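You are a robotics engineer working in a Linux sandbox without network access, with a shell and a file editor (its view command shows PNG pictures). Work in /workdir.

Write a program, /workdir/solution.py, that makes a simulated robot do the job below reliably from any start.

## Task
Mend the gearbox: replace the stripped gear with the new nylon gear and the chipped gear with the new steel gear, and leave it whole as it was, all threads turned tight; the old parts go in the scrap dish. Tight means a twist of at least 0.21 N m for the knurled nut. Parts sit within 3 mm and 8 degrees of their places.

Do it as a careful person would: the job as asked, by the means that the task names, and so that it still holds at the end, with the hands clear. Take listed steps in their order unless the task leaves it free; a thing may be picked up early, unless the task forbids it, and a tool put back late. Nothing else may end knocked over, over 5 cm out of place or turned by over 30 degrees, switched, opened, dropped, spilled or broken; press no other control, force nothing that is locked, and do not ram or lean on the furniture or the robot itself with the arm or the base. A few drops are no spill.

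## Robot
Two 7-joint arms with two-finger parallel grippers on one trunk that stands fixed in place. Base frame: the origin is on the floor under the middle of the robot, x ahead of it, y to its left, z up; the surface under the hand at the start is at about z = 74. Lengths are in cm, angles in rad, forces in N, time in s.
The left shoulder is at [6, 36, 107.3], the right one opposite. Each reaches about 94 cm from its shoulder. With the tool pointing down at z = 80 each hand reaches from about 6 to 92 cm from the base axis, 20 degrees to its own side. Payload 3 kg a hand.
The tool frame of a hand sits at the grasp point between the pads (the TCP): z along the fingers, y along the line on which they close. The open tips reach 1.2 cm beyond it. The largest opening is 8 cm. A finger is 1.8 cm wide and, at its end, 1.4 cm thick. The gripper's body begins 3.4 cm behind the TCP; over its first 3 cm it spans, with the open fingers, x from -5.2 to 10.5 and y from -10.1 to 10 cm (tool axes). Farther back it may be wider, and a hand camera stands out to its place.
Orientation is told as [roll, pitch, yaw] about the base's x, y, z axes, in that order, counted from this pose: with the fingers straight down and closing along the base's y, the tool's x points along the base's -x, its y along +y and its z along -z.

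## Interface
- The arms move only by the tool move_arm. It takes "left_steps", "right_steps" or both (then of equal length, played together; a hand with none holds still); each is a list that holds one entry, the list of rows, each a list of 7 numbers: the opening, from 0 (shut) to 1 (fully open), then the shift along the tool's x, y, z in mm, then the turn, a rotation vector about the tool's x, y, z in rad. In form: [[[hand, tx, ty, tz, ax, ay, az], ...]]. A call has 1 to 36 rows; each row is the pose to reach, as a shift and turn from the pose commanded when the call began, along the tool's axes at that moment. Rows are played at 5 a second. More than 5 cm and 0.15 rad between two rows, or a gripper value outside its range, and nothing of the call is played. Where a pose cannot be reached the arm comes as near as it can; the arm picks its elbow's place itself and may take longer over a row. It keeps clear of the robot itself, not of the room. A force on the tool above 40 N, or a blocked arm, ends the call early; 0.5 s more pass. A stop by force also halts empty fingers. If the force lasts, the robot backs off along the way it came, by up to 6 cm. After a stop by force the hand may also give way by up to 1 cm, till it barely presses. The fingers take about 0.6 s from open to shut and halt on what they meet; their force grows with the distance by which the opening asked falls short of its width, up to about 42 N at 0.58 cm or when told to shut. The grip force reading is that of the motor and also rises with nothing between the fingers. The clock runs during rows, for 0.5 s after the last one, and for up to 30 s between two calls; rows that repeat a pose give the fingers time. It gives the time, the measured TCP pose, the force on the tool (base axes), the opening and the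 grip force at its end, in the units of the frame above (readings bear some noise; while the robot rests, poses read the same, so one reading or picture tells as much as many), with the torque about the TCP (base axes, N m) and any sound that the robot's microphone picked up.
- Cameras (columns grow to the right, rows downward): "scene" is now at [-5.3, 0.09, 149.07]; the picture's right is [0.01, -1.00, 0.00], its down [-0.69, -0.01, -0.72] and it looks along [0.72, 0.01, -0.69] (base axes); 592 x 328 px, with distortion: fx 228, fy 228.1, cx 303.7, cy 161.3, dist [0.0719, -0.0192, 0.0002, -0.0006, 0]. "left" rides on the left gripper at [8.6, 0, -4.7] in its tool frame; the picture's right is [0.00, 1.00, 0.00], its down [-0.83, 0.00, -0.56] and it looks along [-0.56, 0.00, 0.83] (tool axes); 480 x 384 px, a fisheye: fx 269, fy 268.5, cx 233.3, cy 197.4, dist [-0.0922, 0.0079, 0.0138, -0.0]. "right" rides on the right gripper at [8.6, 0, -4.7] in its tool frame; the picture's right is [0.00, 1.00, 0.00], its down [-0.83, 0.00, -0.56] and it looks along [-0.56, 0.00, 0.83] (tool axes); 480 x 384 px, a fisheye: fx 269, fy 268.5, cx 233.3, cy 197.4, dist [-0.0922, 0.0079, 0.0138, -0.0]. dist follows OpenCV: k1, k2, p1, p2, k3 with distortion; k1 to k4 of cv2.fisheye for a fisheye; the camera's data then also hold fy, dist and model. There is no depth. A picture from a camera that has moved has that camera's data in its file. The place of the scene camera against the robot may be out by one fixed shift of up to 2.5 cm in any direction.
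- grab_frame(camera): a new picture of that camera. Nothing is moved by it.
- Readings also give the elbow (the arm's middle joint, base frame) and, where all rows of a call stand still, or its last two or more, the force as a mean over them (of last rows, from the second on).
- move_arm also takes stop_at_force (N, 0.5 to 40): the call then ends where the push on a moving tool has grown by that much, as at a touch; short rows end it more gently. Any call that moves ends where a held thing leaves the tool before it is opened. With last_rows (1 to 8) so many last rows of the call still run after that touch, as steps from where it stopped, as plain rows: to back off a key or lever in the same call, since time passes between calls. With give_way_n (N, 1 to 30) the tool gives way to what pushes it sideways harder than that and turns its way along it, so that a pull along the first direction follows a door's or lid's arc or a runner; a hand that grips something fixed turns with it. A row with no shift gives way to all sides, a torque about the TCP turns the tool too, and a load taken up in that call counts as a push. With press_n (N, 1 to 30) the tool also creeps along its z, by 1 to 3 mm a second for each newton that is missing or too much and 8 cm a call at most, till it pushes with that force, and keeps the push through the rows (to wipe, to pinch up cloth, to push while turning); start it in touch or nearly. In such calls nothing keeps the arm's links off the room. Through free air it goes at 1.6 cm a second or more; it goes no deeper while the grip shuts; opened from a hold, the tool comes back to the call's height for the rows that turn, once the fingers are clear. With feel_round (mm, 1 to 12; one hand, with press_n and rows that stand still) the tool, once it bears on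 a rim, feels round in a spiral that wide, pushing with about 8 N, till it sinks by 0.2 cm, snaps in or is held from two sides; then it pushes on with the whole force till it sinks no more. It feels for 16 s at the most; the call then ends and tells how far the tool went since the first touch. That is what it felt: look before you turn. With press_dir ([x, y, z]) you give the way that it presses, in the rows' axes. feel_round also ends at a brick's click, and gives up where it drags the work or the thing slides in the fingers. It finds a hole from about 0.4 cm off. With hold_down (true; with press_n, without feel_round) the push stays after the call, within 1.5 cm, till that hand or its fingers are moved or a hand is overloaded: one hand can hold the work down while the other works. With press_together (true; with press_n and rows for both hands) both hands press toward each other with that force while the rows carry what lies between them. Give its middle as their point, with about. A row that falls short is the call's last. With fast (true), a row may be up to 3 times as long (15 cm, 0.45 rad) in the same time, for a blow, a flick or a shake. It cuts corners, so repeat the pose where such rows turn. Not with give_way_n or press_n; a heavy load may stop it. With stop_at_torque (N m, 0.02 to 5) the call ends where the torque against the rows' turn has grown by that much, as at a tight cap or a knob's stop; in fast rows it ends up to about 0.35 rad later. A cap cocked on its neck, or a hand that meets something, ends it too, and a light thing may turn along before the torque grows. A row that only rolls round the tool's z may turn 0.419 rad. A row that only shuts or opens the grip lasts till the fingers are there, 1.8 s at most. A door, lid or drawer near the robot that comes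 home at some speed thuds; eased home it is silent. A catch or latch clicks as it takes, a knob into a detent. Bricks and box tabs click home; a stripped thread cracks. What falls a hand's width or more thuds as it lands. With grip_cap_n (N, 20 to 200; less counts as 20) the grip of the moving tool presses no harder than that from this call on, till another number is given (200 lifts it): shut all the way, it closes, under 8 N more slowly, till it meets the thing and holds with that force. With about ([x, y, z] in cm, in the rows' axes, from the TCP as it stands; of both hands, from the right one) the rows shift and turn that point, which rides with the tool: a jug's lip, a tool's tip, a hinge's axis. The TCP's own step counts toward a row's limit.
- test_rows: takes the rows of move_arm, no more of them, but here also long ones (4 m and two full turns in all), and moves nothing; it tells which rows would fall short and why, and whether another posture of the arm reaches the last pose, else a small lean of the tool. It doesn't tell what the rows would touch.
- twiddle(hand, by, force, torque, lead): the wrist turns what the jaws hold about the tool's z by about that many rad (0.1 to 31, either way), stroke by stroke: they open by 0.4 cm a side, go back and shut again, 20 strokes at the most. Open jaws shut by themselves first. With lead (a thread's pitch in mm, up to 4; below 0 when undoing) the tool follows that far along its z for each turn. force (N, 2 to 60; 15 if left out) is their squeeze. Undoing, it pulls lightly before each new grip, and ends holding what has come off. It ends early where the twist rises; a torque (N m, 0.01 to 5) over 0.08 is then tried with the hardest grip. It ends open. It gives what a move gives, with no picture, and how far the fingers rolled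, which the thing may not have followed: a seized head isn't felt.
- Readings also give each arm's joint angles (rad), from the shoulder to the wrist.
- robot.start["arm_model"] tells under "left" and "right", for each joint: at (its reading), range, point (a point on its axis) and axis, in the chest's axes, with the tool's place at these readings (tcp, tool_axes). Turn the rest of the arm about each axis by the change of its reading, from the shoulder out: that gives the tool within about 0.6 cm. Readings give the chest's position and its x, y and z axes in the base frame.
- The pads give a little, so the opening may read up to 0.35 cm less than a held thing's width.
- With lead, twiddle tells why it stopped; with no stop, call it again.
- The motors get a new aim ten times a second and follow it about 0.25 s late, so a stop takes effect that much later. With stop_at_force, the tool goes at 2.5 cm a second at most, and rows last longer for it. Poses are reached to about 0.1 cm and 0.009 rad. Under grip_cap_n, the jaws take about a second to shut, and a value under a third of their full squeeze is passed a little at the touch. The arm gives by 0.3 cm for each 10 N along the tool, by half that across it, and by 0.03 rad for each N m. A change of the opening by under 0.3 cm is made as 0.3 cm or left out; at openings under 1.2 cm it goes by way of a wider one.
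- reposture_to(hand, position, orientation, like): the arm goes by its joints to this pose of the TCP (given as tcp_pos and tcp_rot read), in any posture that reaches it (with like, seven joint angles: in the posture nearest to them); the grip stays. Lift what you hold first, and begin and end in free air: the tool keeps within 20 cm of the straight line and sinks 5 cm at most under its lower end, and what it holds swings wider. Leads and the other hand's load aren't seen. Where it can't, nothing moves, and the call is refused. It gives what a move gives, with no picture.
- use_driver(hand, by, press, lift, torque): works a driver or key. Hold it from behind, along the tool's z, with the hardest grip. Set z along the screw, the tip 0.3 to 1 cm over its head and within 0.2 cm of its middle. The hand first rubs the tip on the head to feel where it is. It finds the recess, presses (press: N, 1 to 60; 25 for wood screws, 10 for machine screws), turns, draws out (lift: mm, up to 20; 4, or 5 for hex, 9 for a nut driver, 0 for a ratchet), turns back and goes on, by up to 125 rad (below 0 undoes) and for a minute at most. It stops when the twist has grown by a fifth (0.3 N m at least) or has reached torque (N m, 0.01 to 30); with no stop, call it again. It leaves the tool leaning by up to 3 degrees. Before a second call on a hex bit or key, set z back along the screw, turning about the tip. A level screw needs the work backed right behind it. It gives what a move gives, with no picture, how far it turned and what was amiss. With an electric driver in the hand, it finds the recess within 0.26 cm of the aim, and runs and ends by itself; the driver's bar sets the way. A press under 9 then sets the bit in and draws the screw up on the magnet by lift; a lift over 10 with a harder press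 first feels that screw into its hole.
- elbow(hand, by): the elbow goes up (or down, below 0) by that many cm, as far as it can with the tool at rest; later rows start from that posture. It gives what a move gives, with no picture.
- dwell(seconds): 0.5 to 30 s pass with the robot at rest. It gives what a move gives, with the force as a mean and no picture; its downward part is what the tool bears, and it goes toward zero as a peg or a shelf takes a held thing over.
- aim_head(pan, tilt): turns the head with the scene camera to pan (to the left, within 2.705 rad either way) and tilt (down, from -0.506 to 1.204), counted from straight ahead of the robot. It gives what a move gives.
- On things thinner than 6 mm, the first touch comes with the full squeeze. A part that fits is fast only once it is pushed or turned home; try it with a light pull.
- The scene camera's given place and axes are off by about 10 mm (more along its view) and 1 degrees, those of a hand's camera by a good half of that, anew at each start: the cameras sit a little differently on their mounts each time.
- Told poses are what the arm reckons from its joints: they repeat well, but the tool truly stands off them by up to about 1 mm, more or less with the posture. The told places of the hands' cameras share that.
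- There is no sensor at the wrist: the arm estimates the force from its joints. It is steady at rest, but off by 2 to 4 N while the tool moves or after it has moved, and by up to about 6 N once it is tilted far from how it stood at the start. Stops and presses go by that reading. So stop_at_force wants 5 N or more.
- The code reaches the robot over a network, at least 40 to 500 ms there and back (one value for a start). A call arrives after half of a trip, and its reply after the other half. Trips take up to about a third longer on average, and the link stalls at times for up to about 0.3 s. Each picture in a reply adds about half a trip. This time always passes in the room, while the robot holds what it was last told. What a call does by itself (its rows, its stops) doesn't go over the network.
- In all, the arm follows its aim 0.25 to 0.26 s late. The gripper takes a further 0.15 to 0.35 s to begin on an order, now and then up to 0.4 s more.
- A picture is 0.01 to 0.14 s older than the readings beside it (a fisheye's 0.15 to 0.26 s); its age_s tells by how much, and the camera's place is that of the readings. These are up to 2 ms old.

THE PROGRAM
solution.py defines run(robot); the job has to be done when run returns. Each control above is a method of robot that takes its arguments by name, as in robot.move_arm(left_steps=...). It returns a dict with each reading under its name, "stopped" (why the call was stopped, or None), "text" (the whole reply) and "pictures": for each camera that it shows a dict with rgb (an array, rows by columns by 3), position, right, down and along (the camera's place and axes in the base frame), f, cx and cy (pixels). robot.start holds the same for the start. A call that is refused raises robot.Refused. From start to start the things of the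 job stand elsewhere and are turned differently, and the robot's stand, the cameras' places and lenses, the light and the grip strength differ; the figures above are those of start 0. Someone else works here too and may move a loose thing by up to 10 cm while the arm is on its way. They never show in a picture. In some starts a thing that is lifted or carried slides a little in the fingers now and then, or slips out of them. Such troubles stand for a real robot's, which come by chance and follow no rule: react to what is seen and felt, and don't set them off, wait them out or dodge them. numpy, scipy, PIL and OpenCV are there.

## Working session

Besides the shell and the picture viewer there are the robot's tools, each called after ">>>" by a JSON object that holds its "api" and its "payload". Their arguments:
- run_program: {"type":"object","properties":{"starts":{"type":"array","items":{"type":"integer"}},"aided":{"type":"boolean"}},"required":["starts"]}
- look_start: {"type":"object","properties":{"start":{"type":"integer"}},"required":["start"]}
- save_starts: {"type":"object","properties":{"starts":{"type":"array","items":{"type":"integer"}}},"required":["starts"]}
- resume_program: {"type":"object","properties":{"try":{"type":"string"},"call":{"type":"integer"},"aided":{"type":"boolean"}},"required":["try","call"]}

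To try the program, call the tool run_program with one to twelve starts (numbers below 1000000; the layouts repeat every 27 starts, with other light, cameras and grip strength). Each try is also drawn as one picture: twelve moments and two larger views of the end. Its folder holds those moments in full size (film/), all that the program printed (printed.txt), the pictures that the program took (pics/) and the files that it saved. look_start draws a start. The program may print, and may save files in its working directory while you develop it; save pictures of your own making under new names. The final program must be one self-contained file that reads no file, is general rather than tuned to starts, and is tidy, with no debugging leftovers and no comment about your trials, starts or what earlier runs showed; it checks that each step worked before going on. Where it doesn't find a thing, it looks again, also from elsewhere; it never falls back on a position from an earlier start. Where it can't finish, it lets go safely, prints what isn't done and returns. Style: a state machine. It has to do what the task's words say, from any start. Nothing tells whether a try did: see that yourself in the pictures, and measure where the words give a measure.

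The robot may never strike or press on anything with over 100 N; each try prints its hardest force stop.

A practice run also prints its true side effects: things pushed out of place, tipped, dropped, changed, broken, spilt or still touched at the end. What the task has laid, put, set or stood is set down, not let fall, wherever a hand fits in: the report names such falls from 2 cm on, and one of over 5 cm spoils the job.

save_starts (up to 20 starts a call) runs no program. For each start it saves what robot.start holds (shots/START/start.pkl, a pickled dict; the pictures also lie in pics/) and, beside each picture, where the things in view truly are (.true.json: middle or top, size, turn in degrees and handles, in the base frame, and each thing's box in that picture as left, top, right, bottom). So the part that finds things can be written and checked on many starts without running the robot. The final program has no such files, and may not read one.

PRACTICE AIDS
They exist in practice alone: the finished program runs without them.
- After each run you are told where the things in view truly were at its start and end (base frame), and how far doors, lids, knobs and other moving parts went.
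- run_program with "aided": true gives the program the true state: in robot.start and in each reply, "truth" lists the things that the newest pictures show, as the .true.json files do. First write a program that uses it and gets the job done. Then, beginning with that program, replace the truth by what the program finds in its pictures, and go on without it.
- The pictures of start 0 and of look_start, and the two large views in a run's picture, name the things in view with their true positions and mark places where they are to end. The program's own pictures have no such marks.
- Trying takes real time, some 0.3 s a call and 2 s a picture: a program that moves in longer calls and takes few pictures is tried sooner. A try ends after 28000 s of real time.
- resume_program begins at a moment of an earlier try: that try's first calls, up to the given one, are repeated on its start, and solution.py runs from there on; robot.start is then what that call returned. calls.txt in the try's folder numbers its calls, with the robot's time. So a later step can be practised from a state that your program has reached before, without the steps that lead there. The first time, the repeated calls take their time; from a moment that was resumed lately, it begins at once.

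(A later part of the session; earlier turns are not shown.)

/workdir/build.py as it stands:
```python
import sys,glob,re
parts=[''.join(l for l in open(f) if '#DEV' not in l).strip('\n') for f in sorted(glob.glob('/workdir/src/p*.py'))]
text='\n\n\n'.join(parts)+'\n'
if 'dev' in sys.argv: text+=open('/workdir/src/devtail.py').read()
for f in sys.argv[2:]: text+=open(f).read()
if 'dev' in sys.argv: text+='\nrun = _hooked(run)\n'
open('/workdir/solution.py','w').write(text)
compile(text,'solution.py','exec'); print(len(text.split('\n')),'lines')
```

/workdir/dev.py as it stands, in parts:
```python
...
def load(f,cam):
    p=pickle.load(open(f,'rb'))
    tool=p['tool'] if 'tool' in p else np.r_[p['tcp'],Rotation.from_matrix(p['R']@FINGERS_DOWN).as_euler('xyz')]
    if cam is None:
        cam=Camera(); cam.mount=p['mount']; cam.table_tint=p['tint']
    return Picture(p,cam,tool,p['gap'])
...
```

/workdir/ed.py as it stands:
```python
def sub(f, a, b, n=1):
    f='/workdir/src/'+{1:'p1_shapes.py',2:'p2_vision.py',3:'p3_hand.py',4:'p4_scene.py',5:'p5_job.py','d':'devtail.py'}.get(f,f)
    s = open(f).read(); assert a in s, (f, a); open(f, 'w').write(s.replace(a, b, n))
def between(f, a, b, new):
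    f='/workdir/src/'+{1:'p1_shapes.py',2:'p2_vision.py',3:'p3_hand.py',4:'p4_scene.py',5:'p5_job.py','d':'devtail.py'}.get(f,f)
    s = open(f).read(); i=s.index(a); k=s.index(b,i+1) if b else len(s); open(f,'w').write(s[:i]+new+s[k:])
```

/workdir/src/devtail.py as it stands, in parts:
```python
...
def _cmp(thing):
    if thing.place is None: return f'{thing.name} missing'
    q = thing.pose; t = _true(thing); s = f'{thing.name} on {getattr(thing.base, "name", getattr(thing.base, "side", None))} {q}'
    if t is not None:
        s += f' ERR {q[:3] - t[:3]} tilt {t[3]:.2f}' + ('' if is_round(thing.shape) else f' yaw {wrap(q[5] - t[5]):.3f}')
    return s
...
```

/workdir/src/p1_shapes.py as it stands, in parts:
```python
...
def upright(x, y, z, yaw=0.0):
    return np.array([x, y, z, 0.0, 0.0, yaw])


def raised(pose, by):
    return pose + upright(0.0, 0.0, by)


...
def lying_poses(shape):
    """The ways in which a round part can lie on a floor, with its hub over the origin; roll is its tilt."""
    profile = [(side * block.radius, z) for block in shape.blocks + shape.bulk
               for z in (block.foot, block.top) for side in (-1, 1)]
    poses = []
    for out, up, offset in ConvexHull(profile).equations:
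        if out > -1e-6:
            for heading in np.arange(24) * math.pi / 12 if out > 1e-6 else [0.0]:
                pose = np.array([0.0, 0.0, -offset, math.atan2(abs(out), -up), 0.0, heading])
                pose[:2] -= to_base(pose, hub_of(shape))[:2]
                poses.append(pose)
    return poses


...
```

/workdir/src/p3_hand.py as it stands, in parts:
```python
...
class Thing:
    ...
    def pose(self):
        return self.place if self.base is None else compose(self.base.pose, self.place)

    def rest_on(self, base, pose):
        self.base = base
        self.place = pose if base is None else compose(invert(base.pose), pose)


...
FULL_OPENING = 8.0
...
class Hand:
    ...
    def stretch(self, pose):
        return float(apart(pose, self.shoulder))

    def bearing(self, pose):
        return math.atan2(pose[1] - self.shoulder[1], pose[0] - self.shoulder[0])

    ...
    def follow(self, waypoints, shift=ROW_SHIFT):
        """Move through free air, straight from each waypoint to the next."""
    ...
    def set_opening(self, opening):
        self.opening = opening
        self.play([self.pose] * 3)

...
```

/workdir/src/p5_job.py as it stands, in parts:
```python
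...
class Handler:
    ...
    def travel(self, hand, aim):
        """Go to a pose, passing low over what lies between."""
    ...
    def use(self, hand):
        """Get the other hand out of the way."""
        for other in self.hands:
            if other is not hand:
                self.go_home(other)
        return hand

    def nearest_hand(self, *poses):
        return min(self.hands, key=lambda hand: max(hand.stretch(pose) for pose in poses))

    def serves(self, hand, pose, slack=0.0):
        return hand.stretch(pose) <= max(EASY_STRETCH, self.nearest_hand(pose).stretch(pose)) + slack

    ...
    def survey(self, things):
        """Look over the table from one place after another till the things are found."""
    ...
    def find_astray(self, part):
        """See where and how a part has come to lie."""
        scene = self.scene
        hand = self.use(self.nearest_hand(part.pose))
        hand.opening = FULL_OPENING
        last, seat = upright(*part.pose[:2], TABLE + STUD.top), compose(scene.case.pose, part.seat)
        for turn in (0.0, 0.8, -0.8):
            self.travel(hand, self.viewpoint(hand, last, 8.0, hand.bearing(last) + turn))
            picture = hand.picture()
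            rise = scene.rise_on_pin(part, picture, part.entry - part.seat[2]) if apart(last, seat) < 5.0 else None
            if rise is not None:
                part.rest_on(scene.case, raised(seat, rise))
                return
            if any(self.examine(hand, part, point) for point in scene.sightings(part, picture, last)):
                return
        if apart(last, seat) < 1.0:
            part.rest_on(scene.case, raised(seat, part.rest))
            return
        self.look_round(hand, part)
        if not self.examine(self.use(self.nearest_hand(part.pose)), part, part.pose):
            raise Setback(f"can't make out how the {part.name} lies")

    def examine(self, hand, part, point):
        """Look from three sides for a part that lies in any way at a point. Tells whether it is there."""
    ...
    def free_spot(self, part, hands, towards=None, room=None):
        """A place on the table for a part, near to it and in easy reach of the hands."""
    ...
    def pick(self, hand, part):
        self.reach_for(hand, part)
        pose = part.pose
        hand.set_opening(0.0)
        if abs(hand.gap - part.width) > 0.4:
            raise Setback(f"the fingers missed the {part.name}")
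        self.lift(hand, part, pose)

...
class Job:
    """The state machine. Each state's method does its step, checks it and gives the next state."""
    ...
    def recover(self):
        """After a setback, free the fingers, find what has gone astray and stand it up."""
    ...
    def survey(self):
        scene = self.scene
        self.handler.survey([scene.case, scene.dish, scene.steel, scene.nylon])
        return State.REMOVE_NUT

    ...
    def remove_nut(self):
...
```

```bash
cd /workdir && sed -n 341,660p src/p5_job.py
```

```text
            raise Setback(f"something is in the way at the {part.name}")
        hand.set_opening(0.0)
        if abs(hand.gap - width) > 0.6:
            raise Setback(f"the fingers missed the {part.name}")
        hand.take(part, part.pose)
        self.draw_off(hand, on_pin=False)

        spot = self.free_spot(part, [hand], room=16.0)
        blocks, roofs = gripper_blocks(width + FINGER_ROOM), scene.roofs()

        def cost(yaw):
            poses = [np.array([*spot[:2], TABLE + LEANING_HOLD, 0.0, pitch, yaw]) for pitch in (lean, GRASP_LEAN)]
            return (abs(abs(yaw - hand.bearing(spot)) - math.pi / 2) + 10.0 * fouls(blocks, poses[1], roofs, 1.0)
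                    + 100.0 * (fouls(blocks, poses[0], roofs, 2.0) or hand.spare_reach(poses[0]) < 2.0)
                    + max(0.0, 12.0 - scene.leeway(poses[0])))

        above = upright(*spot[:2], TABLE + 7.0, min(hand.bearing(spot) + YAWS, key=cost))
        self.travel(hand, above)
        hand.follow([above + [0.0, 0.0, 0.0, 0.0, lean, 0.0]])
        hand.let_go()

    def choose_turning_grasp(self, hand, part):
        """The grasp across a part's widest disc that turns it farthest, and the lean at which to set it down."""
        scene = self.scene
        tilt, heading = part.pose[3], part.pose[5]
        hub = to_base(part.pose, hub_of(part.shape))
        floor = to_base(part.pose, roof_of(part.shape))[:, 2].min()
        blocks, roofs = gripper_blocks(hand.opening), scene.roofs(but=[part])
        bearing = hand.bearing(hub)
        if math.sin(tilt) < UPRIGHT_TILT:
            ways = [(yaw, tilt) for yaw in bearing + YAWS]
        else:
            ways = [(bearing + wrap(heading + side * math.pi / 2 - bearing), tilt * (side > 0)) for side in (1, -1)]
        options = [(np.array([*hub[:2], max(hub[2], floor + LEANING_HOLD), 0.0, pitch, yaw]), min(pitch + turn, SET_LEAN))
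                   for yaw, turn in ways for pitch in (GRASP_LEAN, 0.0)]

        def cost(option):
            grasp, lean = option
            wound = abs(grasp[5] - bearing)
            return (grasp[4] - lean + 0.1 * wound + 0.01 * abs(grasp[4])
                    + 1000.0 * (wound > WRIST_LIMIT or hand.spare_reach(grasp) < 0.0)
                    + sum(weight * fouls(blocks, grasp, roofs, margin) for margin, weight in ((0.0, 100.0), (0.7, 3.0)))
                    + 0.5 * max(0.0, 3.0 - scene.leeway(grasp)))

        return min(options, key=cost)

    def fetch(self, part, base):
        """Pick a part up and give the hand that holds it, or pass it on over the table and give None."""
        scene = self.scene
        goal = base.pose if base else part.pose
        hand = part.base if isinstance(part.base, Hand) else None
        if hand is None:
            able = [hand for hand in self.hands if self.serves(hand, part.pose) and self.serves(hand, goal)]
            hand = self.use(min(able or self.hands, key=lambda hand: max(
                hand.stretch(part.pose), hand.stretch(goal) * bool(able))))
            if able and base is scene.case:
                self.look_at(hand, base)
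            self.pick(hand, part)
        if base is None or self.serves(hand, goal, slack=1.5):
            return hand
        self.set_down(hand, self.free_spot(part, self.hands, goal), None)
        return None


# ---------------------------------------------------------------- the job

STROKE = 2.9
LEAD = 0.03  # cm for each rad: a little more than the thread's, to keep the nut on it
THREAD_STROKES = 13
MOST_STROKES = 20
TURNING_HOLD = 2.05  # the TCP's height over the nut's seat: the pads cover the nut all along its thread
STOP_TORQUE = 0.33
TIGHT_TORQUE = 0.25
SEAT_TOLERANCE = 0.45
MOST_TURNS = 5
MOST_SETBACKS = 6


class State(Enum):
    SURVEY = auto()
    REMOVE_NUT = auto()
    REMOVE_COVER = auto()
    SCRAP_CHIPPED_GEAR = auto()
    SCRAP_STRIPPED_GEAR = auto()
    FIT_NYLON_GEAR = auto()
    FIT_STEEL_GEAR = auto()
    FIT_COVER = auto()
    START_NUT = auto()
    TIGHTEN_NUT = auto()
    INSPECT = auto()
    DONE = auto()


class Job:
    """The state machine. Each state's method does its step, checks it and gives the next state."""

    def __init__(self, robot):
        self.scene = Scene()
        self.handler = Handler(robot, self.scene)

    def run(self):
        state, setbacks = State.SURVEY, Counter()
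        while state is not State.DONE and setbacks[state] < MOST_SETBACKS:
            try:
                self.recover()
                state = getattr(self, state.name.lower())()
            except Setback as setback:
                print(f"{state.name}: {setback}")
                setbacks[state] += 1
        self.finish()
        if state is State.DONE:
            print("The gearbox is mended.")
        else:
            print("Not done:", ", ".join(step.name for step in State if state.value <= step.value < State.DONE.value))

    def recover(self):
        """After a setback, free the fingers, find what has gone astray and stand it up."""
        scene, handler = self.scene, self.handler
        for hand in handler.hands:
            if hand.load and hand.load.astray:
                hand.let_go()
            elif not hand.load and not hand.opening:
                hand.back_off()
        for part in scene.parts:
            for _ in range(MOST_TURNS):
                if part.astray:
                    handler.find_astray(part)
                    scrapped = part.base is scene.dish and part in (scene.chipped, scene.stripped)
                    standing = abs(part.pose[3]) < UPRIGHT_TILT and part.pose[2] < TABLE + 1.0
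                    part.astray = not (part.base is scene.case or scrapped or standing)
                if not part.astray:
                    break
                handler.turn_over(part)
            else:
                raise Setback(f"the {part.name} won't stand")

    def finish(self):
        """Set down whatever is held and take the hands clear."""
        for hand in sorted(self.handler.hands, key=lambda hand: hand.pose[2]):
            for attempt in range(4):
                try:
                    if hand.load and attempt < 2:
                        self.park(hand)
                    elif hand.load:
                        hand.let_go()
                    elif not hand.opening:
                        hand.back_off()
                    self.handler.go_home(hand)
                    break
                except Setback as setback:
                    print(f"clearing up: {setback}")

    def park(self, hand):
        self.handler.set_down(hand, self.handler.free_spot(hand.load, [hand]), None)

    def survey(self):
        scene = self.scene
        self.handler.survey([scene.case, scene.dish, scene.steel, scene.nylon])
        return State.REMOVE_NUT

    def grip_nut(self, hand, yaw):
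        """Open the fingers that are round the nut, wind the wrist to a yaw and grip again."""
        nut = self.scene.nut
        hand.set_opening(nut.width + FINGER_ROOM)
        hand.roll_to(yaw)
        hand.settle(upright(*nut.pose[:2], TABLE + nut.seat[2] + TURNING_HOLD, yaw))
        hand.set_opening(0.0)
        if abs(hand.gap - nut.width) > 0.4:
            raise Setback("the fingers missed the nut")

    def turn_nut(self, hand, yaw, **options):
        """Turn the gripped nut, following its thread. Tells why it was stopped, or None."""
        angle = yaw - hand.pose[5]
        return hand.play(steps_between(hand.pose, hand.pose + upright(0, 0, LEAD * angle, angle)), **options)

    def twist_on_nut(self, hand):
        """Turn the nut on in small steps and give the highest twist it takes, against the open hand's reading.

        On a tight nut the pads slip from one knurl to the next, so the steps span more than a knurl.
        """
        nut = self.scene.nut
        self.grip_nut(hand, hand.bearing(nut.pose))
        twists = []
        for _ in range(12):
            self.turn_nut(hand, hand.pose[5] - 0.06)
            twists.append(hand.twist(5))
        hand.set_opening(nut.width + FINGER_ROOM)
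        return max(twists) - hand.twist(3)

    def remove_nut(self):
        scene, nut = self.scene, self.scene.nut
        if nut.base is scene.case:
            hand = self.handler.use(self.handler.nearest_hand(nut.pose))
            self.handler.reach_for(hand, nut)
            bearing = hand.bearing(nut.pose)
            for _ in range(MOST_STROKES):
                self.grip_nut(hand, bearing - STROKE / 2)
                self.turn_nut(hand, bearing + STROKE / 2)
                height = hand.pose[2]
                if hand.probe(raised(hand.pose, 0.7), force=8) < 0.3:
                    break
            else:
                raise Setback("the nut doesn't come off")
            nut.place = raised(nut.seat, nut.rest + hand.pose[2] - height)
            self.handler.lift(hand, nut, nut.pose)
        if isinstance(nut.base, Hand):
            self.park(nut.base)
        return State.REMOVE_COVER

    def remove_cover(self):
        cover = self.scene.cover
        if cover.base is not None:
            self.park(self.handler.fetch(cover, None))
        return State.SCRAP_CHIPPED_GEAR

    def scrap(self, gear):
        handler, dish = self.handler, self.scene.dish
        while gear.base is not dish:
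            hand = handler.fetch(gear, dish)
            if hand:
                handler.look_at(hand, dish, height=14.0)
                handler.set_down(hand, handler.dish_spot(hand, gear), dish)
                if not self.scene.track(dish, handler.view(hand, dish, 14.0)) or not self.lies_in_dish(hand, gear):
                    raise Setback(f"the {gear.name} isn't in the dish")

    def lies_in_dish(self, hand, gear):
        """Check by looking that a gear is where it was put."""
        gear.astray = not self.scene.spot(gear, [self.handler.view(hand, gear, LOOK_HEIGHT)], gear.pose, 10.0)
        return not gear.astray and gear.base is self.scene.dish

    def scrap_chipped_gear(self):
        self.scrap(self.scene.chipped)
        return State.SCRAP_STRIPPED_GEAR

    def scrap_stripped_gear(self):
        self.scrap(self.scene.stripped)
        return State.FIT_NYLON_GEAR

    def fit(self, part):
        case = self.scene.case
        while part.base is not case or part.place[2] > part.seat[2] + part.rest + SEAT_TOLERANCE:
            hand = self.handler.fetch(part, case)
            if hand:
                proud = self.handler.thread_on(hand)
                if abs(proud) > SEAT_TOLERANCE:
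                    self.handler.draw_off(hand)
                    self.park(hand)
                    part.astray = True
                    raise Setback(f"the {part.name} stopped {proud:+.1f} cm off its seat")
                hand.release(case, compose(case.pose, raised(part.seat, part.rest)))
                if not self.sits(hand, part, part.rest):
                    part.astray = True
                    raise Setback(f"the {part.name} isn't seen on its seat")

    def sits(self, hand, part, rise):
        """Check by looking that a part is no higher than that above its seat."""
        for turn in (0.0, 0.8, -0.8):
            picture = self.handler.look_at(hand, self.scene.case, hand.bearing(self.scene.case.pose) + turn)
            seen = self.scene.rise_on_pin(part, picture, rise + 1.0)
            if seen is not None and seen < rise + 0.3:
                return True
        return False

    def fit_nylon_gear(self):
        self.fit(self.scene.nylon)
        return State.FIT_STEEL_GEAR

    def fit_steel_gear(self):
        self.fit(self.scene.steel)
        return State.FIT_COVER

    def fit_cover(self):
        self.fit(self.scene.cover)
        return State.START_NUT

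    def start_nut(self):
        self.fit(self.scene.nut)
        return State.TIGHTEN_NUT

    def tighten_nut(self):
        nut = self.scene.nut
        hand = self.handler.use(self.handler.nearest_hand(nut.pose))
        self.handler.reach_for(hand, nut)
        bearing = hand.bearing(nut.pose)
        for stroke in range(MOST_STROKES):
            self.grip_nut(hand, bearing + STROKE / 2)
            stopped = self.turn_nut(hand, bearing - STROKE / 2, stop_at_torque=STOP_TORQUE)
            if stopped or stroke >= THREAD_STROKES:
                twist = self.twist_on_nut(hand)
                if twist > TIGHT_TORQUE:
                    print(f"The nut has taken a twist of {twist:.2f} N m.")
                    nut.place = nut.seat
                    hand.back_off()
                    return State.INSPECT
        raise Setback("the nut doesn't get tight")

    def inspect(self):
        scene, handler = self.scene, self.handler
        if not self.sits(handler.use(handler.nearest_hand(scene.case.pose)), scene.nut, 0.0):
            raise Setback("the nut isn't down on the cover")
        hand = handler.use(handler.nearest_hand(scene.dish.pose))
        handler.look_at(hand, scene.dish)
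        for gear in (scene.chipped, scene.stripped):
            if not self.lies_in_dish(hand, gear):
                self.recover()
                self.scrap(gear)
        return State.DONE


def run(robot):
    Job(robot).run()
```

```bash
cd /workdir && cat src/devtail.py exp_head.py e7.py; cat sm.sh lg.sh lg2.sh; ls runs | tail -20
```

```text
# ======== development hooks (not part of the final program)
import pickle as _pk, time as _time, functools as _ft, traceback as _tb
np.set_printoptions(precision=2, suppress=True, linewidth=200)
_LOG = open('log.txt', 'w', buffering=1)
_S = dict(n=0, depth=0, truth={}, clock=0, pic=0)
_NAMES = {'gear case': 'gear case', 'cover': 'gearbox cover'}
def _log(*a): print('  ' * _S['depth'], *a, file=_LOG)
def _true(thing):
    t = _S['truth'].get(_NAMES.get(thing.name, thing.name))
    if not t or 'centre' not in t: return None
    y = np.radians(t['yaw']); R = np.array([[np.cos(y), -np.sin(y)], [np.sin(y), np.cos(y)]]); c = np.array(t['centre'][:2])
    if thing.name == 'gear case': c = c - R @ [-7.653, 0.79]
    if thing.name == 'cover': c = c - R @ [-1.9, 0.3]
    return np.r_[c, t['foot_top_z'][0], np.radians(t['tilt']), 0, y]
def _cmp(thing):
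    if thing.place is None: return f'{thing.name} missing'
    q = thing.pose; t = _true(thing); s = f'{thing.name} on {getattr(thing.base, "name", getattr(thing.base, "side", None))} {q}'
    if t is not None:
        s += f' ERR {q[:3] - t[:3]} tilt {t[3]:.2f}' + ('' if is_round(thing.shape) else f' yaw {wrap(q[5] - t[5]):.3f}')
    return s
class _Proxy:
    def __init__(s, r): s._r = r; s.start = r.start; s.Refused = r.Refused
    def __getattr__(s, name):
        def f(**kw):
            try: res = getattr(s._r, name)(**kw)
            except s._r.Refused as e: _log('REFUSED', name, e); raise
            _S['n'] += 1; _S['clock'] = res.get('clock', _S['clock'])
            for t in res.get('truth') or []: _S['truth'][t['name']] = t
            if name == 'grab_frame': _S['last'] = res; return res
            if name == 'dwell': return res
            h = kw.get('hand') or ('left' if 'left_steps' in kw else 'right')
            extra = '|'.join(l for l in res['text'].split('\n') if not l.startswith(('left_', 'right_', 'left j', 'right j', 'stops so', 'chest', 'head', 'clock')))
            opts = {k: (len(v[0]) if k.endswith('steps') else v) for k, v in kw.items() if k != 'hand'}
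            if h + '_tcp_pos' in res:
                _log(f"#{_S['n']} {res['clock']}", name[:4], opts, res[h + '_tcp_pos'], res[h + '_tcp_rot'], 'F', res[h + '_ft_force'], 'Tz', res[h + '_ft_torque'][2], 'g', res[h + '_finger_gap'], res[h + '_finger_force'], 'E', [round(x) for x in res[h + '_elbow']], extra[:330])
            else: _log(name, extra[:300])
            return res
        return f
def _wrap(cls, name, show=True):
    orig = getattr(cls, name)
    @_ft.wraps(orig)
    def f(self, *a, **k):
        args = [getattr(x, 'name', getattr(x, 'side', x)) for x in a if not isinstance(x, (Picture, list))]
        if show: _log('>', name, *args); _S['depth'] += 1
        try: out = orig(self, *a, **k)
        finally: _S['depth'] -= show
        things = [x for x in a if isinstance(x, Thing)] or [x.load for x in a if isinstance(x, Hand) and x.load and name == 'measure_grip']
        if name in ('spot', 'track', 'calibrate_on', 'measure_grip'):
            pics = [x for x in a if isinstance(x, Picture)] or next((x for x in a if isinstance(x, list)), [])
            for t in things:
                _log('=', name, out, _cmp(t), 'sup', [round(support(t.shape, t.pose, p), 2) for p in pics if t.place is not None], t.place if name == 'measure_grip' else a[0].camera.mount * [1, 1, 1, 100, 100, 100] if name == 'calibrate_on' else '')
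        elif out is not None and not isinstance(out, Picture): _log('=', name, getattr(out, 'side', out))
        return out
    setattr(cls, name, f)
for _n in ('spot', 'track', 'rise_on_pin'): _wrap(Scene, _n, False)
_wrap(Job, 'twist_on_nut', False); _wrap(Hand, 'twist', False)
for _n in ('measure_grip', 'choose_yaw', 'free_spot', 'dish_spot'): _wrap(Handler, _n, False)
for _n in ('survey', 'look_at', 'look_round', 'calibrate_on', 'pick', 'reach_for', 'lift', 'set_down', 'thread_on', 'find_astray', 'examine', 'turn_over', 'choose_turning_grasp'):
    if hasattr(Handler, _n): _wrap(Handler, _n)
for _s in State:
    if hasattr(Job, _s.name.lower()): _wrap(Job, _s.name.lower())
_fl = fit_lying
def fit_lying(*a):
    out = _fl(*a); _log('= fit_lying', round(out[0], 2), out[1]); return out
_pic = Hand.picture
def _picture(self):
    p = _pic(self); _S['pic'] += 1
    d = dict(p.lens); d.update(tool=p.tool, gap=self.gap, mount=self.camera.mount, tint=self.camera.table_tint, truth=_S['last'].get('truth'), load=self.load and (self.load.name, self.load.place))
    _pk.dump(d, open(f"v{_S['pic']:03d}.pkl", 'wb')); _log(f"#{_S['n']} picture v{_S['pic']:03d}", self.side)
    return p
Hand.picture = _picture
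_init = Setback.__init__
def _setback(self, msg): _log('SETBACK', msg); Exception.__init__(self, msg)
Setback.__init__ = _setback
def _hooked(_run):
    def run(robot):
        try: _run(_Proxy(robot))
        except Exception:
            _log(_tb.format_exc()); raise
    return run

def rep(tag, r, h):
    s = h.side
    print(tag, 'pos', r[s+'_tcp_pos'], 'rot', r[s+'_tcp_rot'], 'F', r[s+'_ft_force'], 'T', r[s+'_ft_torque'], 'g', r[s+'_finger_gap'], r[s+'_finger_force'], 'j7', r[s+'_joint angles'][6], (r.get('stopped') or '')[:60], *[l for l in r['text'].split('\n') if 'sound' in l.lower() or 'hear' in l.lower()])
def tru(robot, h, names=('knurled nut', 'gear case')):
    r = robot.grab_frame(camera=h.side)
    print('    truth', [(t['name'][:4], t['centre'], t['yaw'], t['tilt']) for t in r['truth'] if t['name'] in names])
def rows(h, poses, openings=None):
    axes = turn_of(h.pose) @ FINGERS_DOWN
    return [[(h.opening if openings is None else openings[i]) / 8, *(10 * (p[:3] - h.pose[:3]) @ axes).tolist(), *Rotation.from_matrix(axes.T @ turn_of(p) @ FINGERS_DOWN).as_rotvec().tolist()] for i, p in enumerate(poses)]
def mv(h, rws, **k):
    return h._call(h.robot.move_arm, **{h.side + '_steps': [rws]}, **k)

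def run(robot):
    """Practice: topple parts on purpose and let the recovery stand them up."""
    job = Job(robot); H = job.handler; sc = job.scene
    job.survey(); job.remove_nut()
    rng = np.random.default_rng(int(robot.start['left_tcp_pos'][0] * 100))
    for part in (sc.nut, sc.nut, sc.nut, sc.nylon, sc.nylon, sc.steel, sc.steel):
        try:
            hand = H.use(H.nearest_hand(part.pose))
            H.pick(hand, part)
            spot = H.free_spot(part, [hand], room=20)
            yaw = hand.bearing(spot) + 1.57 * rng.choice([-1, 1]) * rng.uniform(0.6, 1.2)
            H.travel(hand, upright(*spot[:2], 85, yaw))
            pitch = 1.45 if part is sc.nut else 1.75
            hand.follow([np.r_[spot[:2], 85, 0, 1.45, yaw]]); hand.follow([np.r_[spot[:2], 79.5, 0, 1.5, yaw]])
            hand.load = None; part.rest_on(None, spot); part.astray = True
            hand.set_opening(8); hand.follow([raised(hand.pose, 8)])
        except Setback as e: print('setup', e)
        for k in range(3):
            try:
                job.recover(); print(part.name, 'stands', part.pose.round(2)); break
            except Setback as e: print('recover', e)
        else: return
#!/bin/bash
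# summary of runs
for r in "$@"; do r=${r#runs/}; echo "== $r"; grep "SETBACK\|Traceback\|REFUSED" runs/$r/log.txt | cut -c1-200; 
echo -n " twists: "; grep "= twist" runs/$r/log.txt | awk '{printf ($2=="twist"?"%.2f ":"=> %.2f | "), $3}' | cut -c1-400; echo; echo -n " rise: "; grep "rise_on_pin" runs/$r/log.txt | awk '{printf "%.2f ", $3}'; echo -n " grip "; grep -o "g 2\.[89][0-9]* [0-9.]*" runs/$r/log.txt | awk '{s+=$3;n++} END{print s/n}'; python3 t14.py $r | sed 's/, \[78.6, 83.8\]//g'; done
#!/bin/bash
# compact log: lg.sh RUN [from-state-regex] [width]
grep -v "move {'[a-z_]*': [0-9]*} \|choose_yaw\|^ *dwell" runs/$1/log.txt | awk -v p="${2:-survey}" '$0~p{f=1} f' | sed "s/stopped in row \([0-9]*\) ([a-z]* hand): /r\1:/; s/the force on the tool changed by as much as was asked.*/force/; s/'[a-z]*_steps': //; s/stop_at_//; s/ \+/ /g; s/; the commanded.*//" | cut -c1-${3:-220}
#!/bin/bash
awk -v p="$2" '$0~p{f=1} f' runs/$1/log.txt | grep -v "picture\|choose_yaw\|> choose_turn\|> reach_for\|> lift\|= examine True\|move {'[a-z_]*': \([0-9]*\)} .*[0-9]\] $\|elbo {" | sed "s/stopped in row \([0-9]*\) ([a-z]* hand): /r\1:/; s/the force on the tool changed by as much as was asked.*/force/; s/'[a-z]*_steps': //; s/stop_at_//; s/ \+/ /g; s/; the commanded.*//; s/np.float64//; s/array//" | cut -c1-${3:-200}
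024_start1
025_start10
025_start11
025_start12
025_start9
026_start14
026_start16
026_start17
026_start18
026_start19
026_start21
026_start22
026_start23
027_start1
028_start1
028_start37
029_start1
029_start37
030_start1
030_start37
```

```bash
cd /workdir && python3 - <<'E'
from ed import *
sub(5, '''    def serves(self, hand, pose, slack=0.0):''', '''    def keenest_hand(self, pose):
        """The nearest hand that reaches a pose and whose camera is calibrated, else the nearest."""
        able = [hand for hand in self.hands if hand.calibrated_on and self.serves(hand, pose)]
        return min(able or self.hands, key=lambda hand: hand.stretch(pose))

    def serves(self, hand, pose, slack=0.0):''')
sub(5, '''        hand = self.use(self.nearest_hand(part.pose))
        hand.opening = FULL_OPENING
        last,''', '''        hand = self.use(self.keenest_hand(part.pose))
        hand.opening = FULL_OPENING
        last,''')
sub(5, "self.examine(self.use(self.nearest_hand(part.pose)), part, part.pose)", "self.examine(self.use(self.keenest_hand(part.pose)), part, part.pose)")
sub(5, '''        hand = self.use(self.nearest_hand(part.pose))
        width = 2''', '''        hand = self.use(self.keenest_hand(part.pose))
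        width = 2''')
sub(1, "np.arange(24) * math.pi / 12 if", "(np.arange(24) + 0.5) * math.pi / 12 if")
E
cat > e7.py <<'E'

def run(robot):
    """Practice: topple parts on purpose and let the recovery stand them up."""
    job = Job(robot); H = job.handler; sc = job.scene
    job.survey(); job.remove_nut()
    rng = np.random.default_rng(int(robot.start['left_tcp_pos'][0] * 100))
    for part in (sc.nut, sc.nut, sc.nut, sc.nylon, sc.nylon, sc.steel, sc.steel):
        try:
            hand = H.use(H.keenest_hand(part.pose))
            H.pick(hand, part)
            spot = H.free_spot(part, [hand], room=20)
            yaw = hand.bearing(spot) + 1.57 * rng.choice([-1, 1]) * rng.uniform(0.8, 1.1)
            H.travel(hand, upright(*spot[:2], 85, yaw))
            try:
                hand.follow([np.r_[spot[:2], 85, 0, 1.35, yaw]]); hand.follow([np.r_[spot[:2], 80.5, 0, 1.35, yaw]])
            except Setback as e: print('setup lean', e)
            hand.load = None; part.rest_on(None, spot); part.astray = True
            hand.set_opening(8); hand.follow([raised(hand.pose, 8)])
        except Setback as e: print('setup', e)
        for k in range(3):
            try:
                job.recover(); print(part.name, 'stands', part.pose.round(2), _cmp(part)); break
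            except Setback as e: print('recover', e)
        else: return
E
python3 build.py dev exp_head.py e7.py
```

```text
1680 lines
```

>>> {"api": "run_program", "payload": {"starts": [1,37,9], "aided": true}}

```text
start 1: the program ran to its end; ended at 479 s after 246 calls; force stops 0; side effects: none; picture: runs/031_start1/film.png
truly, at the start (base frame, cm): gear case middle [69.2, -6.1, 79.6], turned -113.0 degrees; nylon gear middle [58.7, 15.2, 75.9], turned -125.0 degrees; steel gear middle [67.5, 23.9, 75.4], turned -85.0 degrees; gearbox cover middle [66.6, -11.3, 81.2], turned -113.0 degrees; knurled nut middle [65.5, -12.9, 84.7], turned -113.0 degrees; scrap top [68.0, -33.0, 74.4], turned -90.0 degrees; scrap dish middle [68.0, -33.0, 75.1], turned -90.0 degrees
truly, at the end (base frame, cm): gear case middle [69.2, -6.2, 79.6], turned -113.0 degrees; nylon gear middle [58.7, 15.2, 75.9], turned -125.0 degrees; steel gear middle [67.5, 23.9, 75.4], turned -85.0 degrees; gearbox cover middle [66.5, -11.3, 81.2], turned -113.0 degrees; knurled nut middle [45.3, -2.6, 75.5], turned 45.0 degrees; scrap top [68.0, -33.0, 74.4], turned -90.0 degrees
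knurled nut stands [46.04 -3.02 74.    0.    0.    0.  ] knurled nut on None [46.04 -3.02 74.    0.    0.    0.  ] ERR [ 0.14 -0.12  0.  ] tilt 0.00
knurled nut stands [46.05 -3.   74.    0.    0.    0.  ] knurled nut on None [46.05 -3.   74.    0.    0.    0.  ] ERR [ 0.05 -0.1   0.  ] tilt 0.00
recover the right hand didn't get to its aim: out of reach
recover the right hand didn't get to its aim: out of reach
recover the right hand didn't get to its aim: out of reach

start 37: the program ran to its end; ended at 316 s after 134 calls; force stops 0; side effects: none; picture: runs/031_start37/film.png
truly, at the start (base frame, cm): gear case middle [60.6, -1.3, 79.6], turned -126.0 degrees; nylon gear middle [63.7, 20.6, 75.9], turned -123.0 degrees; steel gear middle [66.2, 29.9, 75.4], turned -85.0 degrees; gearbox cover middle [56.8, -5.7, 81.2], turned -126.0 degrees; knurled nut middle [55.5, -7.0, 84.7], turned -126.0 degrees; scrap top [63.0, -28.0, 74.4], turned -90.0 degrees; scrap dish middle [63.0, -28.0, 75.1], turned -90.0 degrees
truly, at the end (base frame, cm): gear case middle [60.6, -1.3, 79.6], turned -126.0 degrees; nylon gear middle [63.7, 20.6, 75.9], turned -123.0 degrees; steel gear middle [66.2, 29.9, 75.4], turned -85.0 degrees; gearbox cover middle [56.8, -5.7, 81.2], turned -126.0 degrees; knurled nut middle [37.3, 0.8, 75.5], turned 58.0 degrees; scrap top [63.0, -28.0, 74.4], turned -90.0 degrees; scrap dish middle [63.0, -28.0, 75.1], turned -90.0 degrees
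recover the right hand didn't get to its aim: out of reach
recover the right hand didn't get to its aim: out of reach
recover the right hand didn't get to its aim: out of reach

start 9: the program ran to its end; ended at 656 s after 292 calls; force stops 0; side effects: none; picture: runs/031_start9/film.png
truly, at the start (base frame, cm): gear case middle [69.3, 28.0, 79.6], turned -80.0 degrees; nylon gear middle [54.8, 22.9, 75.9], turned -68.0 degrees; steel gear middle [61.4, 33.4, 75.4], turned -101.0 degrees; gearbox cover middle [69.8, 22.2, 81.2], turned -80.0 degrees; knurled nut middle [69.9, 20.3, 84.7], turned -80.0 degrees; scrap top [63.0, -28.0, 74.4], turned -90.0 degrees; scrap dish middle [63.0, -28.0, 75.1], turned -90.0 degrees; leaflet middle [91.7, -1.4, 87.3], turned -96.0 degrees
truly, at the end (base frame, cm): gear case middle [69.3, 28.0, 79.6], turned -80.0 degrees; nylon gear middle [42.3, 45.2, 75.9], turned 135.0 degrees; steel gear middle [34.9, 4.1, 75.4], turned -38.0 degrees; gearbox cover middle [69.9, 22.2, 81.2], turned -80.0 degrees; knurled nut middle [45.0, 0.7, 74.9], turned -144.0 degrees; scrap top [63.0, -28.0, 74.4], turned -90.0 degrees; scrap dish middle [63.0, -28.0, 75.1], turned -90.0 degrees
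setup lean the left hand didn't get to its aim: stopped in row 3 (left hand): the arm was blocked (hand on something outside); the commanded pose is now the measured one
knurled nut stands [51.92  1.88 74.    0.    0.    0.  ] knurled nut on None [51.92  1.88 74.    0.    0.    0.  ] ERR [ 0.02 -0.02  0.  ] tilt 0.00
knurled nut stands [53.07  0.98 74.    0.    0.    0.  ] knurled nut on None [53.07  0.98 74.    0.    0.    0.  ] ERR [ 0.07 -0.02  0.  ] tilt 0.00
setup the fingers missed the knurled nut
knurled nut stands [53.01  1.03 74.    0.    0.    0.  ] knurled nut on None [53.01  1.03 74.    0.    0.    0.  ] ERR [8.01 0.33 0.  ] tilt 0.00
recover the left hand didn't get to its aim: stopped in row 1 (left hand): the arm was blocked (forearm on something outside); the commanded pose is now the measured one
recover the left hand didn't get to its aim: stopped in row 8 (left hand): the arm was blocked (forearm on something outside); the commanded pose is now the measured one
nylon gear stands [42.85 43.43 74.    0.    0.    0.  ] nylon gear on None [42.85 43.43 74.    0.    0.    0.  ] ERR [-0.05 -0.07  0.  ] tilt 0.00
nylon gear stands [42.28 45.21 74.    0.    0.    0.  ] nylon gear on None [42.28 45.21 74.    0.    0.    0.  ] ERR [-0.02  0.01  0.  ] tilt 0.00
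setup lean the left hand didn't get to its aim: stopped in row 10 (left hand): the arm was blocked (forearm on something outside); the commanded pose is now the measured one
setup the left hand didn't get to its aim: stopped in row 2 (left hand): the arm was blocked; the commanded pose is now the measured one
recover the left hand didn't get to its aim: stopped in row 2 (left hand): the arm was blocked; the commanded pose is now the measured one
recover the left hand didn't get to its aim: stopped in row 2 (left hand): the arm was blocked; the commanded pose is now the measured one
recover the left hand didn't get to its aim: stopped in row 2 (left hand): the arm was blocked; the commanded pose is now the measured one
```

```bash
cd /workdir && ./lg2.sh 031_start37 "find_astray" 230 | head -70
```

```text
 > find_astray knurled nut
 #132 312.8 move {19} [37.01, 0.98, 88.48] [-0.002, 0.81, 1.897] F [1.9, -0.8, -0.1] Tz -0.01 g 7.98 0.0 E [21, -21, 132] right hand out of reach, approached as far as the arm can: row 8 (row 8: the arm would meet the other arm; s
 SETBACK the right hand didn't get to its aim: out of reach
 > find_astray knurled nut
 #133 314.1 move {13} [37.01, 0.97, 88.49] [-0.002, 0.81, 1.899] F [1.9, -0.7, 0.0] Tz -0.01 g 7.98 0.0 E [21, -21, 132] right hand out of reach, approached as far as the arm can: row 2 (row 2: the arm would meet the other arm; sh
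 SETBACK the right hand didn't get to its aim: out of reach
 > find_astray knurled nut
 #134 315.4 move {13} [37.01, 0.97, 88.49] [-0.002, 0.81, 1.899] F [1.8, -0.8, -0.2] Tz 0.0 g 7.98 0.1 E [21, -21, 132] right hand out of reach, approached as far as the arm can: row 2 (row 2: the arm would meet the other arm; sho
 SETBACK the right hand didn't get to its aim: out of reach
```

```bash
cd /workdir && grep -n "SETBACK" -B8 runs/031_start1/log.txt | cut -c1-230 | head -50
```

```text
290-     #218 431.0 move {'right_steps': 18} [45.27, -2.51, 85.99] [0.004, -0.005, -0.194] F [-1.3, -1.4, 0.3] Tz 0.09 g 8.0 0.2 E [19, -26, 136] 
291-     #219 picture v038 right
292-     = fit_lying 0.37 [46.06 -2.01 74.11  0.65  0.   -1.11]
293-   = examine False
294-   > examine right knurled nut [28.25  2.5  74.    0.    0.    0.  ]
295-     #220 434.8 move {'right_steps': 13} [28.24, 2.54, 85.96] [-0.002, 0.002, 1.04] F [-1.4, -0.7, 0.7] Tz -0.08 g 8.0 0.0 E [13, -27, 138] 
296-     #221 picture v039 right
297-     #222 438.3 move {'right_steps': 15} [16.52, -12.21, 88.51] [0.002, 0.0, 1.627] F [-1.1, -1.0, 1.1] Tz -0.11 g 8.0 0.0 E [-26, -34, 112] right hand out of reach, approached as far as the arm can: row 9 (row 9: joint 4 at i
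298:     SETBACK the right hand didn't get to its aim: out of reach
--
308-     #230 452.0 move {'right_steps': 18} [45.27, -2.3, 86.04] [0.0, 0.0, -0.194] F [-1.7, -0.4, 1.3] Tz -0.05 g 8.0 0.2 E [3, -9, 126] 
309-     #231 picture v043 right
310-     = fit_lying 0.4 [46.26 -2.45 74.03  0.62  0.   -1.56]
311-   = examine False
312-   > examine right knurled nut [28.25  2.75 74.    0.    0.    0.  ]
313-     #232 455.9 move {'right_steps': 13} [28.17, 2.74, 85.95] [-0.003, -0.004, 1.054] F [-2.3, -0.9, 1.2] Tz 0.11 g 8.0 0.0 E [-5, -18, 132] 
314-     #233 picture v044 right
315-     #234 458.4 move {'right_steps': 15} [16.47, -12.04, 88.57] [0.0, -0.003, 1.627] F [-1.2, -0.5, 1.2] Tz -0.04 g 8.0 0.0 E [-24, -34, 119] right hand out of reach, approached as far as the arm can: row 9 (row 9: joint 4 at 
316:     SETBACK the right hand didn't get to its aim: out of reach
--
326-     #242 472.2 move {'right_steps': 18} [45.22, -2.45, 86.01] [0.005, -0.005, -0.197] F [-1.2, -0.4, 2.5] Tz 0.06 g 8.0 0.1 E [6, -12, 129] 
327-     #243 picture v048 right
328-     = fit_lying 0.38 [46.3  -2.4  73.98  0.64  0.   -1.56]
329-   = examine False
330-   > examine right knurled nut [28.25  2.75 74.    0.    0.    0.  ]
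331-     #244 476.1 move {'right_steps': 13} [28.21, 2.66, 86.03] [-0.002, 0.003, 1.054] F [-2.6, -0.5, 1.7] Tz 0.01 g 8.0 0.2 E [1, -20, 136] 
332-     #245 picture v049 right
333-     #246 478.7 move {'right_steps': 15} [16.52, -12.02, 88.6] [0.002, -0.004, 1.623] F [0.0, 0.5, 1.0] Tz 0.07 g 8.0 0.0 E [-25, -34, 117] right hand out of reach, approached as far as the arm can: row 9 (row 9: joint 4 at it
334:     SETBACK the right hand didn't get to its aim: out of reach
```

```bash
cd /workdir && cat dev.py t15.py; python3 - <<'E'
import pickle,cv2,numpy as np
ims=[]
for k in (36,37,38):
    d=pickle.load(open(f'/workdir/runs/031_start1/v{k:03d}.pkl','rb'))
    print(k,d['tool'].round(2),[ (t['name'],t.get('centre'),t.get('tilt'),t.get('yaw')) for t in d['truth'] or [] if 'nut' in t['name']])
    ims.append(cv2.resize(d['rgb'][60:260,130:330,::-1],None,fx=2.5,fy=2.5,interpolation=cv2.INTER_CUBIC))
cv2.imwrite('/tmp/c.png',np.hstack(ims))
E
```

```text
import sys; sys.path.insert(0,'/workdir/src')
from p2_vision import *
import pickle,glob,os,time
np.set_printoptions(precision=3,suppress=True,linewidth=190)
def load(f,cam):
    p=pickle.load(open(f,'rb'))
    tool=p['tool'] if 'tool' in p else np.r_[p['tcp'],Rotation.from_matrix(p['R']@FINGERS_DOWN).as_euler('xyz')]
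    if cam is None:
        cam=Camera(); cam.mount=p['mount']; cam.table_tint=p['tint']
    return Picture(p,cam,tool,p['gap'])
def draw(v,shape,q,sc=2,pad=25,crop=True):
    im=v.lens['rgb'][:,:,::-1]*(0.6+0.4*v.valid[...,None]); im=cv2.resize(im.astype(np.uint8),None,fx=sc,fy=sc,interpolation=cv2.INTER_CUBIC)
    e=visible_edges(shape,q,v); U=(e.pixels+.5)*sc-.5
    for x in U: cv2.circle(im,(int(round(x[0])),int(round(x[1]))),1,(0,255,0),-1)
    if crop and len(U):
        a=np.maximum(U.min(0)-pad,0).astype(int); b=(U.max(0)+pad).astype(int); im=im[a[1]:b[1],a[0]:b[0]]
    return np.ascontiguousarray(im[::-1,::-1])
def tile(ims,n,out='/tmp/c.png'):
    H=max(i.shape[0] for i in ims);W=max(i.shape[1] for i in ims)
    ims=[cv2.copyMakeBorder(np.ascontiguousarray(i),0,H-i.shape[0],0,W-i.shape[1],0) for i in ims]
    while len(ims)%n: ims.append(ims[0]*0)
    cv2.imwrite(out,np.vstack([np.hstack(ims[i:i+n]) for i in range(0,len(ims),n)]))
def casepose(t):
    y=np.radians(t['yaw']); c=np.array(t['centre'][:2]); R=np.array([[np.cos(y),-np.sin(y)],[np.sin(y),np.cos(y)]])
    return upright(*(c-R@[-7.653,0.79]),74,y)
def tr(f,name):
    p=pickle.load(open(f,'rb'))
    return {t['name']:t for t in p['truth']}.get(name)
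from dev import *
import sys
SH={'knurled nut':(NUT,'gold'),'nylon gear':(CLUSTER,'grey'),'stripped gear':(CLUSTER,'gold'),'steel gear':(WHEEL,'grey'),'chipped gear':(WHEEL,'grey')}
ims=[]
for run in sys.argv[1:]:
  for f in sorted(glob.glob(f'runs/{run}/w*_0.pkl')):
    vs=[load(f.replace('_0.pkl',f'_{k}.pkl'),None) for k in range(4)]
    name=vs[0].lens['name']; shape,col=SH[name]
    t0=time.time()
    P=patches(shape,col,vs[0],vs[0].lens['around'],16,[0.0])
    s,q=fit_lying(shape,P[0][1],vs[1:],1.3)
    T={t['name']:t for t in vs[1].lens['truth'] or []}.get(name,{})
    print(f,name,[round(p[0],2) for p in P],P[0][1][:2],round(s,2),q,to_base(q,[0,0,height_of(shape)/2]),T.get('centre'),T.get('tilt'),round(time.time()-t0,1))
    ims+=[draw(v,all_round(shape),q,sc=3) for v in vs[1:]]
tile(ims,6)
36 [45.26 -2.5  85.98 -0.    0.    0.71] [('knurled nut', [45.3, -2.6, 75.5], 72, 45.0)]
37 [45.24 -2.5  86.    0.    0.    1.6 ] [('knurled nut', [45.3, -2.6, 75.5], 72, 45.0)]
38 [45.27 -2.51 85.99  0.   -0.   -0.19] [('knurled nut', [45.3, -2.6, 75.5], 72, 45.0)]
```

View /tmp/c.png

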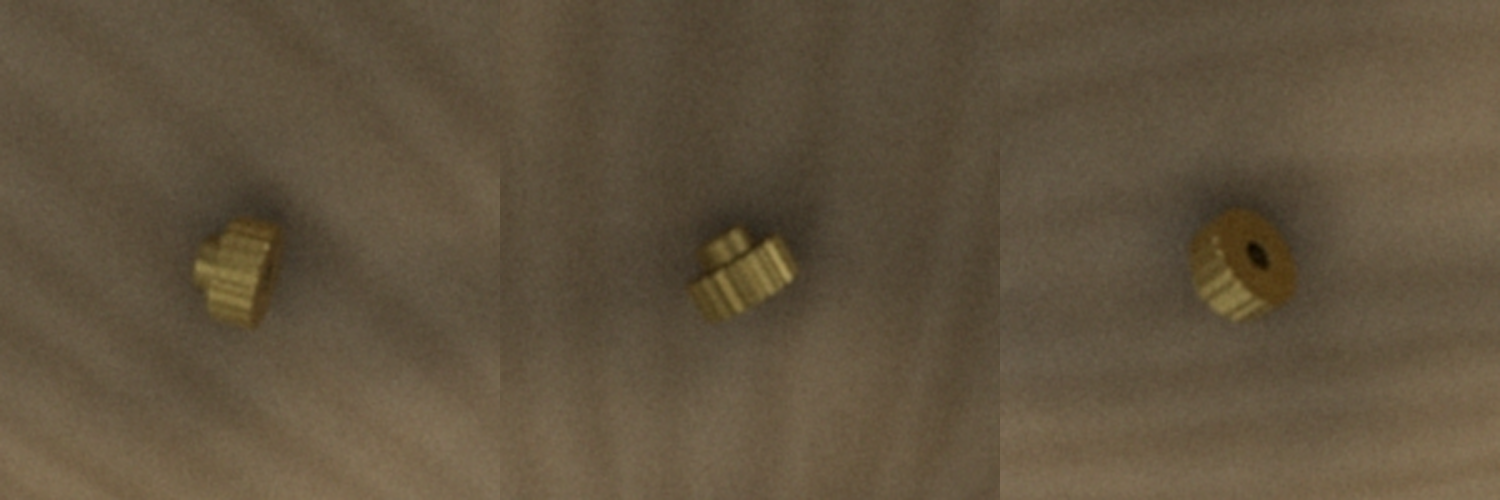

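```bash
cd /workdir && python3 - <<'E'
import pickle,glob,collections
for run in sorted(glob.glob('runs/02[6-9]_*')+glob.glob('runs/03*')):
    if run.startswith('runs/026') and not run.endswith('19'): continue
    last={}
    for f in sorted(glob.glob(run+'/[vw]*.pkl')):
        d=pickle.load(open(f,'rb'))
        for t in d.get('truth') or []:
            if t.get('tilt',0) and t['tilt']>8 and 'leaf' not in t['name']:
                key=(t['tilt'],tuple(t['centre']))
                if last.get(t['name'])!=key: print(f,t['name'],t['tilt'],t['centre'],t.get('foot_top_z'),t.get('yaw'),t.get('size'))
                last[t['name']]=key
E
```

```text
runs/026_start19/v062.pkl knurled nut 180 [62.6, -21.5, 75.0] [74.0, 75.9] -6.0 [3.0, 3.0, 1.9]
runs/026_start19/v063.pkl knurled nut 180 [76.6, -11.0, 88.4] [87.5, 89.4] 4.0 [3.0, 3.0, 1.9]
runs/026_start19/v064.pkl knurled nut 180 [63.1, -16.9, 77.5] [76.6, 78.5] 3.0 [3.0, 3.0, 1.9]
runs/026_start19/v067.pkl knurled nut 180 [63.1, -17.0, 75.0] [74.0, 75.9] 3.0 [3.0, 3.0, 1.9]
runs/026_start19/v068.pkl knurled nut 180 [76.6, -11.1, 88.6] [87.6, 89.5] 4.0 [3.0, 3.0, 1.9]
runs/026_start19/v069.pkl knurled nut 180 [63.0, -17.0, 78.0] [77.0, 78.9] 3.0 [3.0, 3.0, 1.9]
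runs/026_start19/v070.pkl knurled nut 180 [63.1, -17.0, 74.9] [74.0, 75.9] 3.0 [3.0, 3.0, 1.9]
runs/026_start19/v072.pkl knurled nut 180 [63.1, -17.0, 75.0] [74.0, 75.9] 3.0 [3.0, 3.0, 1.9]
runs/026_start19/v073.pkl knurled nut 180 [76.6, -11.0, 88.6] [87.7, 89.6] 4.0 [3.0, 3.0, 1.9]
runs/026_start19/v074.pkl knurled nut 180 [63.1, -16.9, 77.7] [76.7, 78.7] 3.0 [3.0, 3.0, 1.9]
runs/026_start19/v077.pkl knurled nut 180 [63.1, -16.9, 75.0] [74.0, 75.9] 4.0 [3.0, 3.0, 1.9]
runs/026_start19/v078.pkl knurled nut 179 [76.6, -11.0, 88.7] [87.7, 89.6] 4.0 [3.0, 3.0, 1.9]
runs/026_start19/v079.pkl knurled nut 180 [63.1, -16.8, 77.5] [76.5, 78.4] 3.0 [3.0, 3.0, 1.9]
runs/026_start19/v082.pkl knurled nut 180 [63.1, -16.9, 75.0] [74.0, 75.9] 4.0 [3.0, 3.0, 1.9]
runs/026_start19/v083.pkl knurled nut 180 [76.7, -11.0, 88.4] [87.5, 89.4] 4.0 [3.0, 3.0, 1.9]
runs/026_start19/v084.pkl knurled nut 180 [63.0, -16.8, 77.9] [76.9, 78.8] 3.0 [3.0, 3.0, 1.9]
runs/028_start37/w00_0.pkl knurled nut 180 [45.9, 19.3, 74.9] [74.0, 75.9] -44.0 [3.0, 3.0, 1.9]
runs/028_start37/w01_0.pkl knurled nut 90 [48.3, 19.5, 75.5] [73.6, 77.4] -37.0 [3.0, 3.0, 1.9]
runs/029_start37/w00_0.pkl knurled nut 180 [50.9, 28.8, 74.9] [74.0, 75.9] -36.0 [3.0, 3.0, 1.9]
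runs/030_start1/v015.pkl knurled nut 180 [43.7, 0.0, 74.9] [74.0, 75.9] -6.0 [3.0, 3.0, 1.9]
runs/030_start1/v019.pkl knurled nut 90 [43.8, -0.4, 75.5] [73.4, 77.6] -69.0 [3.0, 3.0, 1.9]
runs/030_start1/v023.pkl knurled nut 90 [43.5, 0.0, 75.5] [73.5, 77.5] -72.0 [3.0, 3.0, 1.9]
runs/030_start1/v031.pkl knurled nut 43 [45.5, -1.2, 75.2] [73.2, 77.2] -64.0 [3.0, 3.0, 1.9]
runs/030_start1/v045.pkl knurled nut 90 [42.7, 1.7, 75.4] [73.6, 77.3] -98.0 [3.0, 3.0, 1.9]
runs/030_start1/v049.pkl knurled nut 90 [42.0, 2.0, 75.4] [73.6, 77.3] -91.0 [3.0, 3.0, 1.9]
runs/030_start1/v053.pkl knurled nut 42 [43.3, 2.1, 75.2] [73.2, 77.2] -77.0 [3.0, 3.0, 1.9]
runs/030_start1/v057.pkl knurled nut 47 [43.5, 2.3, 75.2] [73.0, 77.4] -28.0 [3.0, 3.0, 1.9]
runs/030_start1/v061.pkl knurled nut 42 [43.2, 3.3, 75.2] [73.2, 77.2] -103.0 [3.0, 3.0, 1.9]
runs/030_start1/v065.pkl knurled nut 42 [43.5, 3.7, 75.2] [73.2, 77.2] -138.0 [3.0, 3.0, 1.9]
runs/030_start1/v077.pkl knurled nut 42 [42.6, 2.8, 75.2] [73.2, 77.2] -40.0 [3.0, 3.0, 1.9]
runs/030_start1/v081.pkl knurled nut 90 [43.3, 2.9, 75.5] [73.4, 77.6] -95.0 [3.0, 3.0, 1.9]
runs/030_start37/v020.pkl knurled nut 180 [42.7, 17.3, 74.9] [74.0, 75.9] -62.0 [3.0, 3.0, 1.9]
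runs/031_start1/v015.pkl knurled nut 90 [45.2, -2.2, 75.5] [73.4, 77.6] 36.0 [3.0, 3.0, 1.9]
runs/031_start1/v025.pkl knurled nut 90 [45.1, -2.1, 75.5] [73.4, 77.6] -137.0 [3.0, 3.0, 1.9]
runs/031_start1/v035.pkl knurled nut 72 [45.3, -2.6, 75.5] [73.3, 77.8] 45.0 [3.0, 3.0, 1.9]
runs/031_start9/v019.pkl knurled nut 90 [52.7, 2.5, 75.4] [73.6, 77.3] 142.0 [3.0, 3.0, 1.9]
runs/031_start9/v029.pkl knurled nut 90 [52.1, 0.1, 75.5] [73.7, 77.3] -37.0 [3.0, 3.0, 1.9]
```

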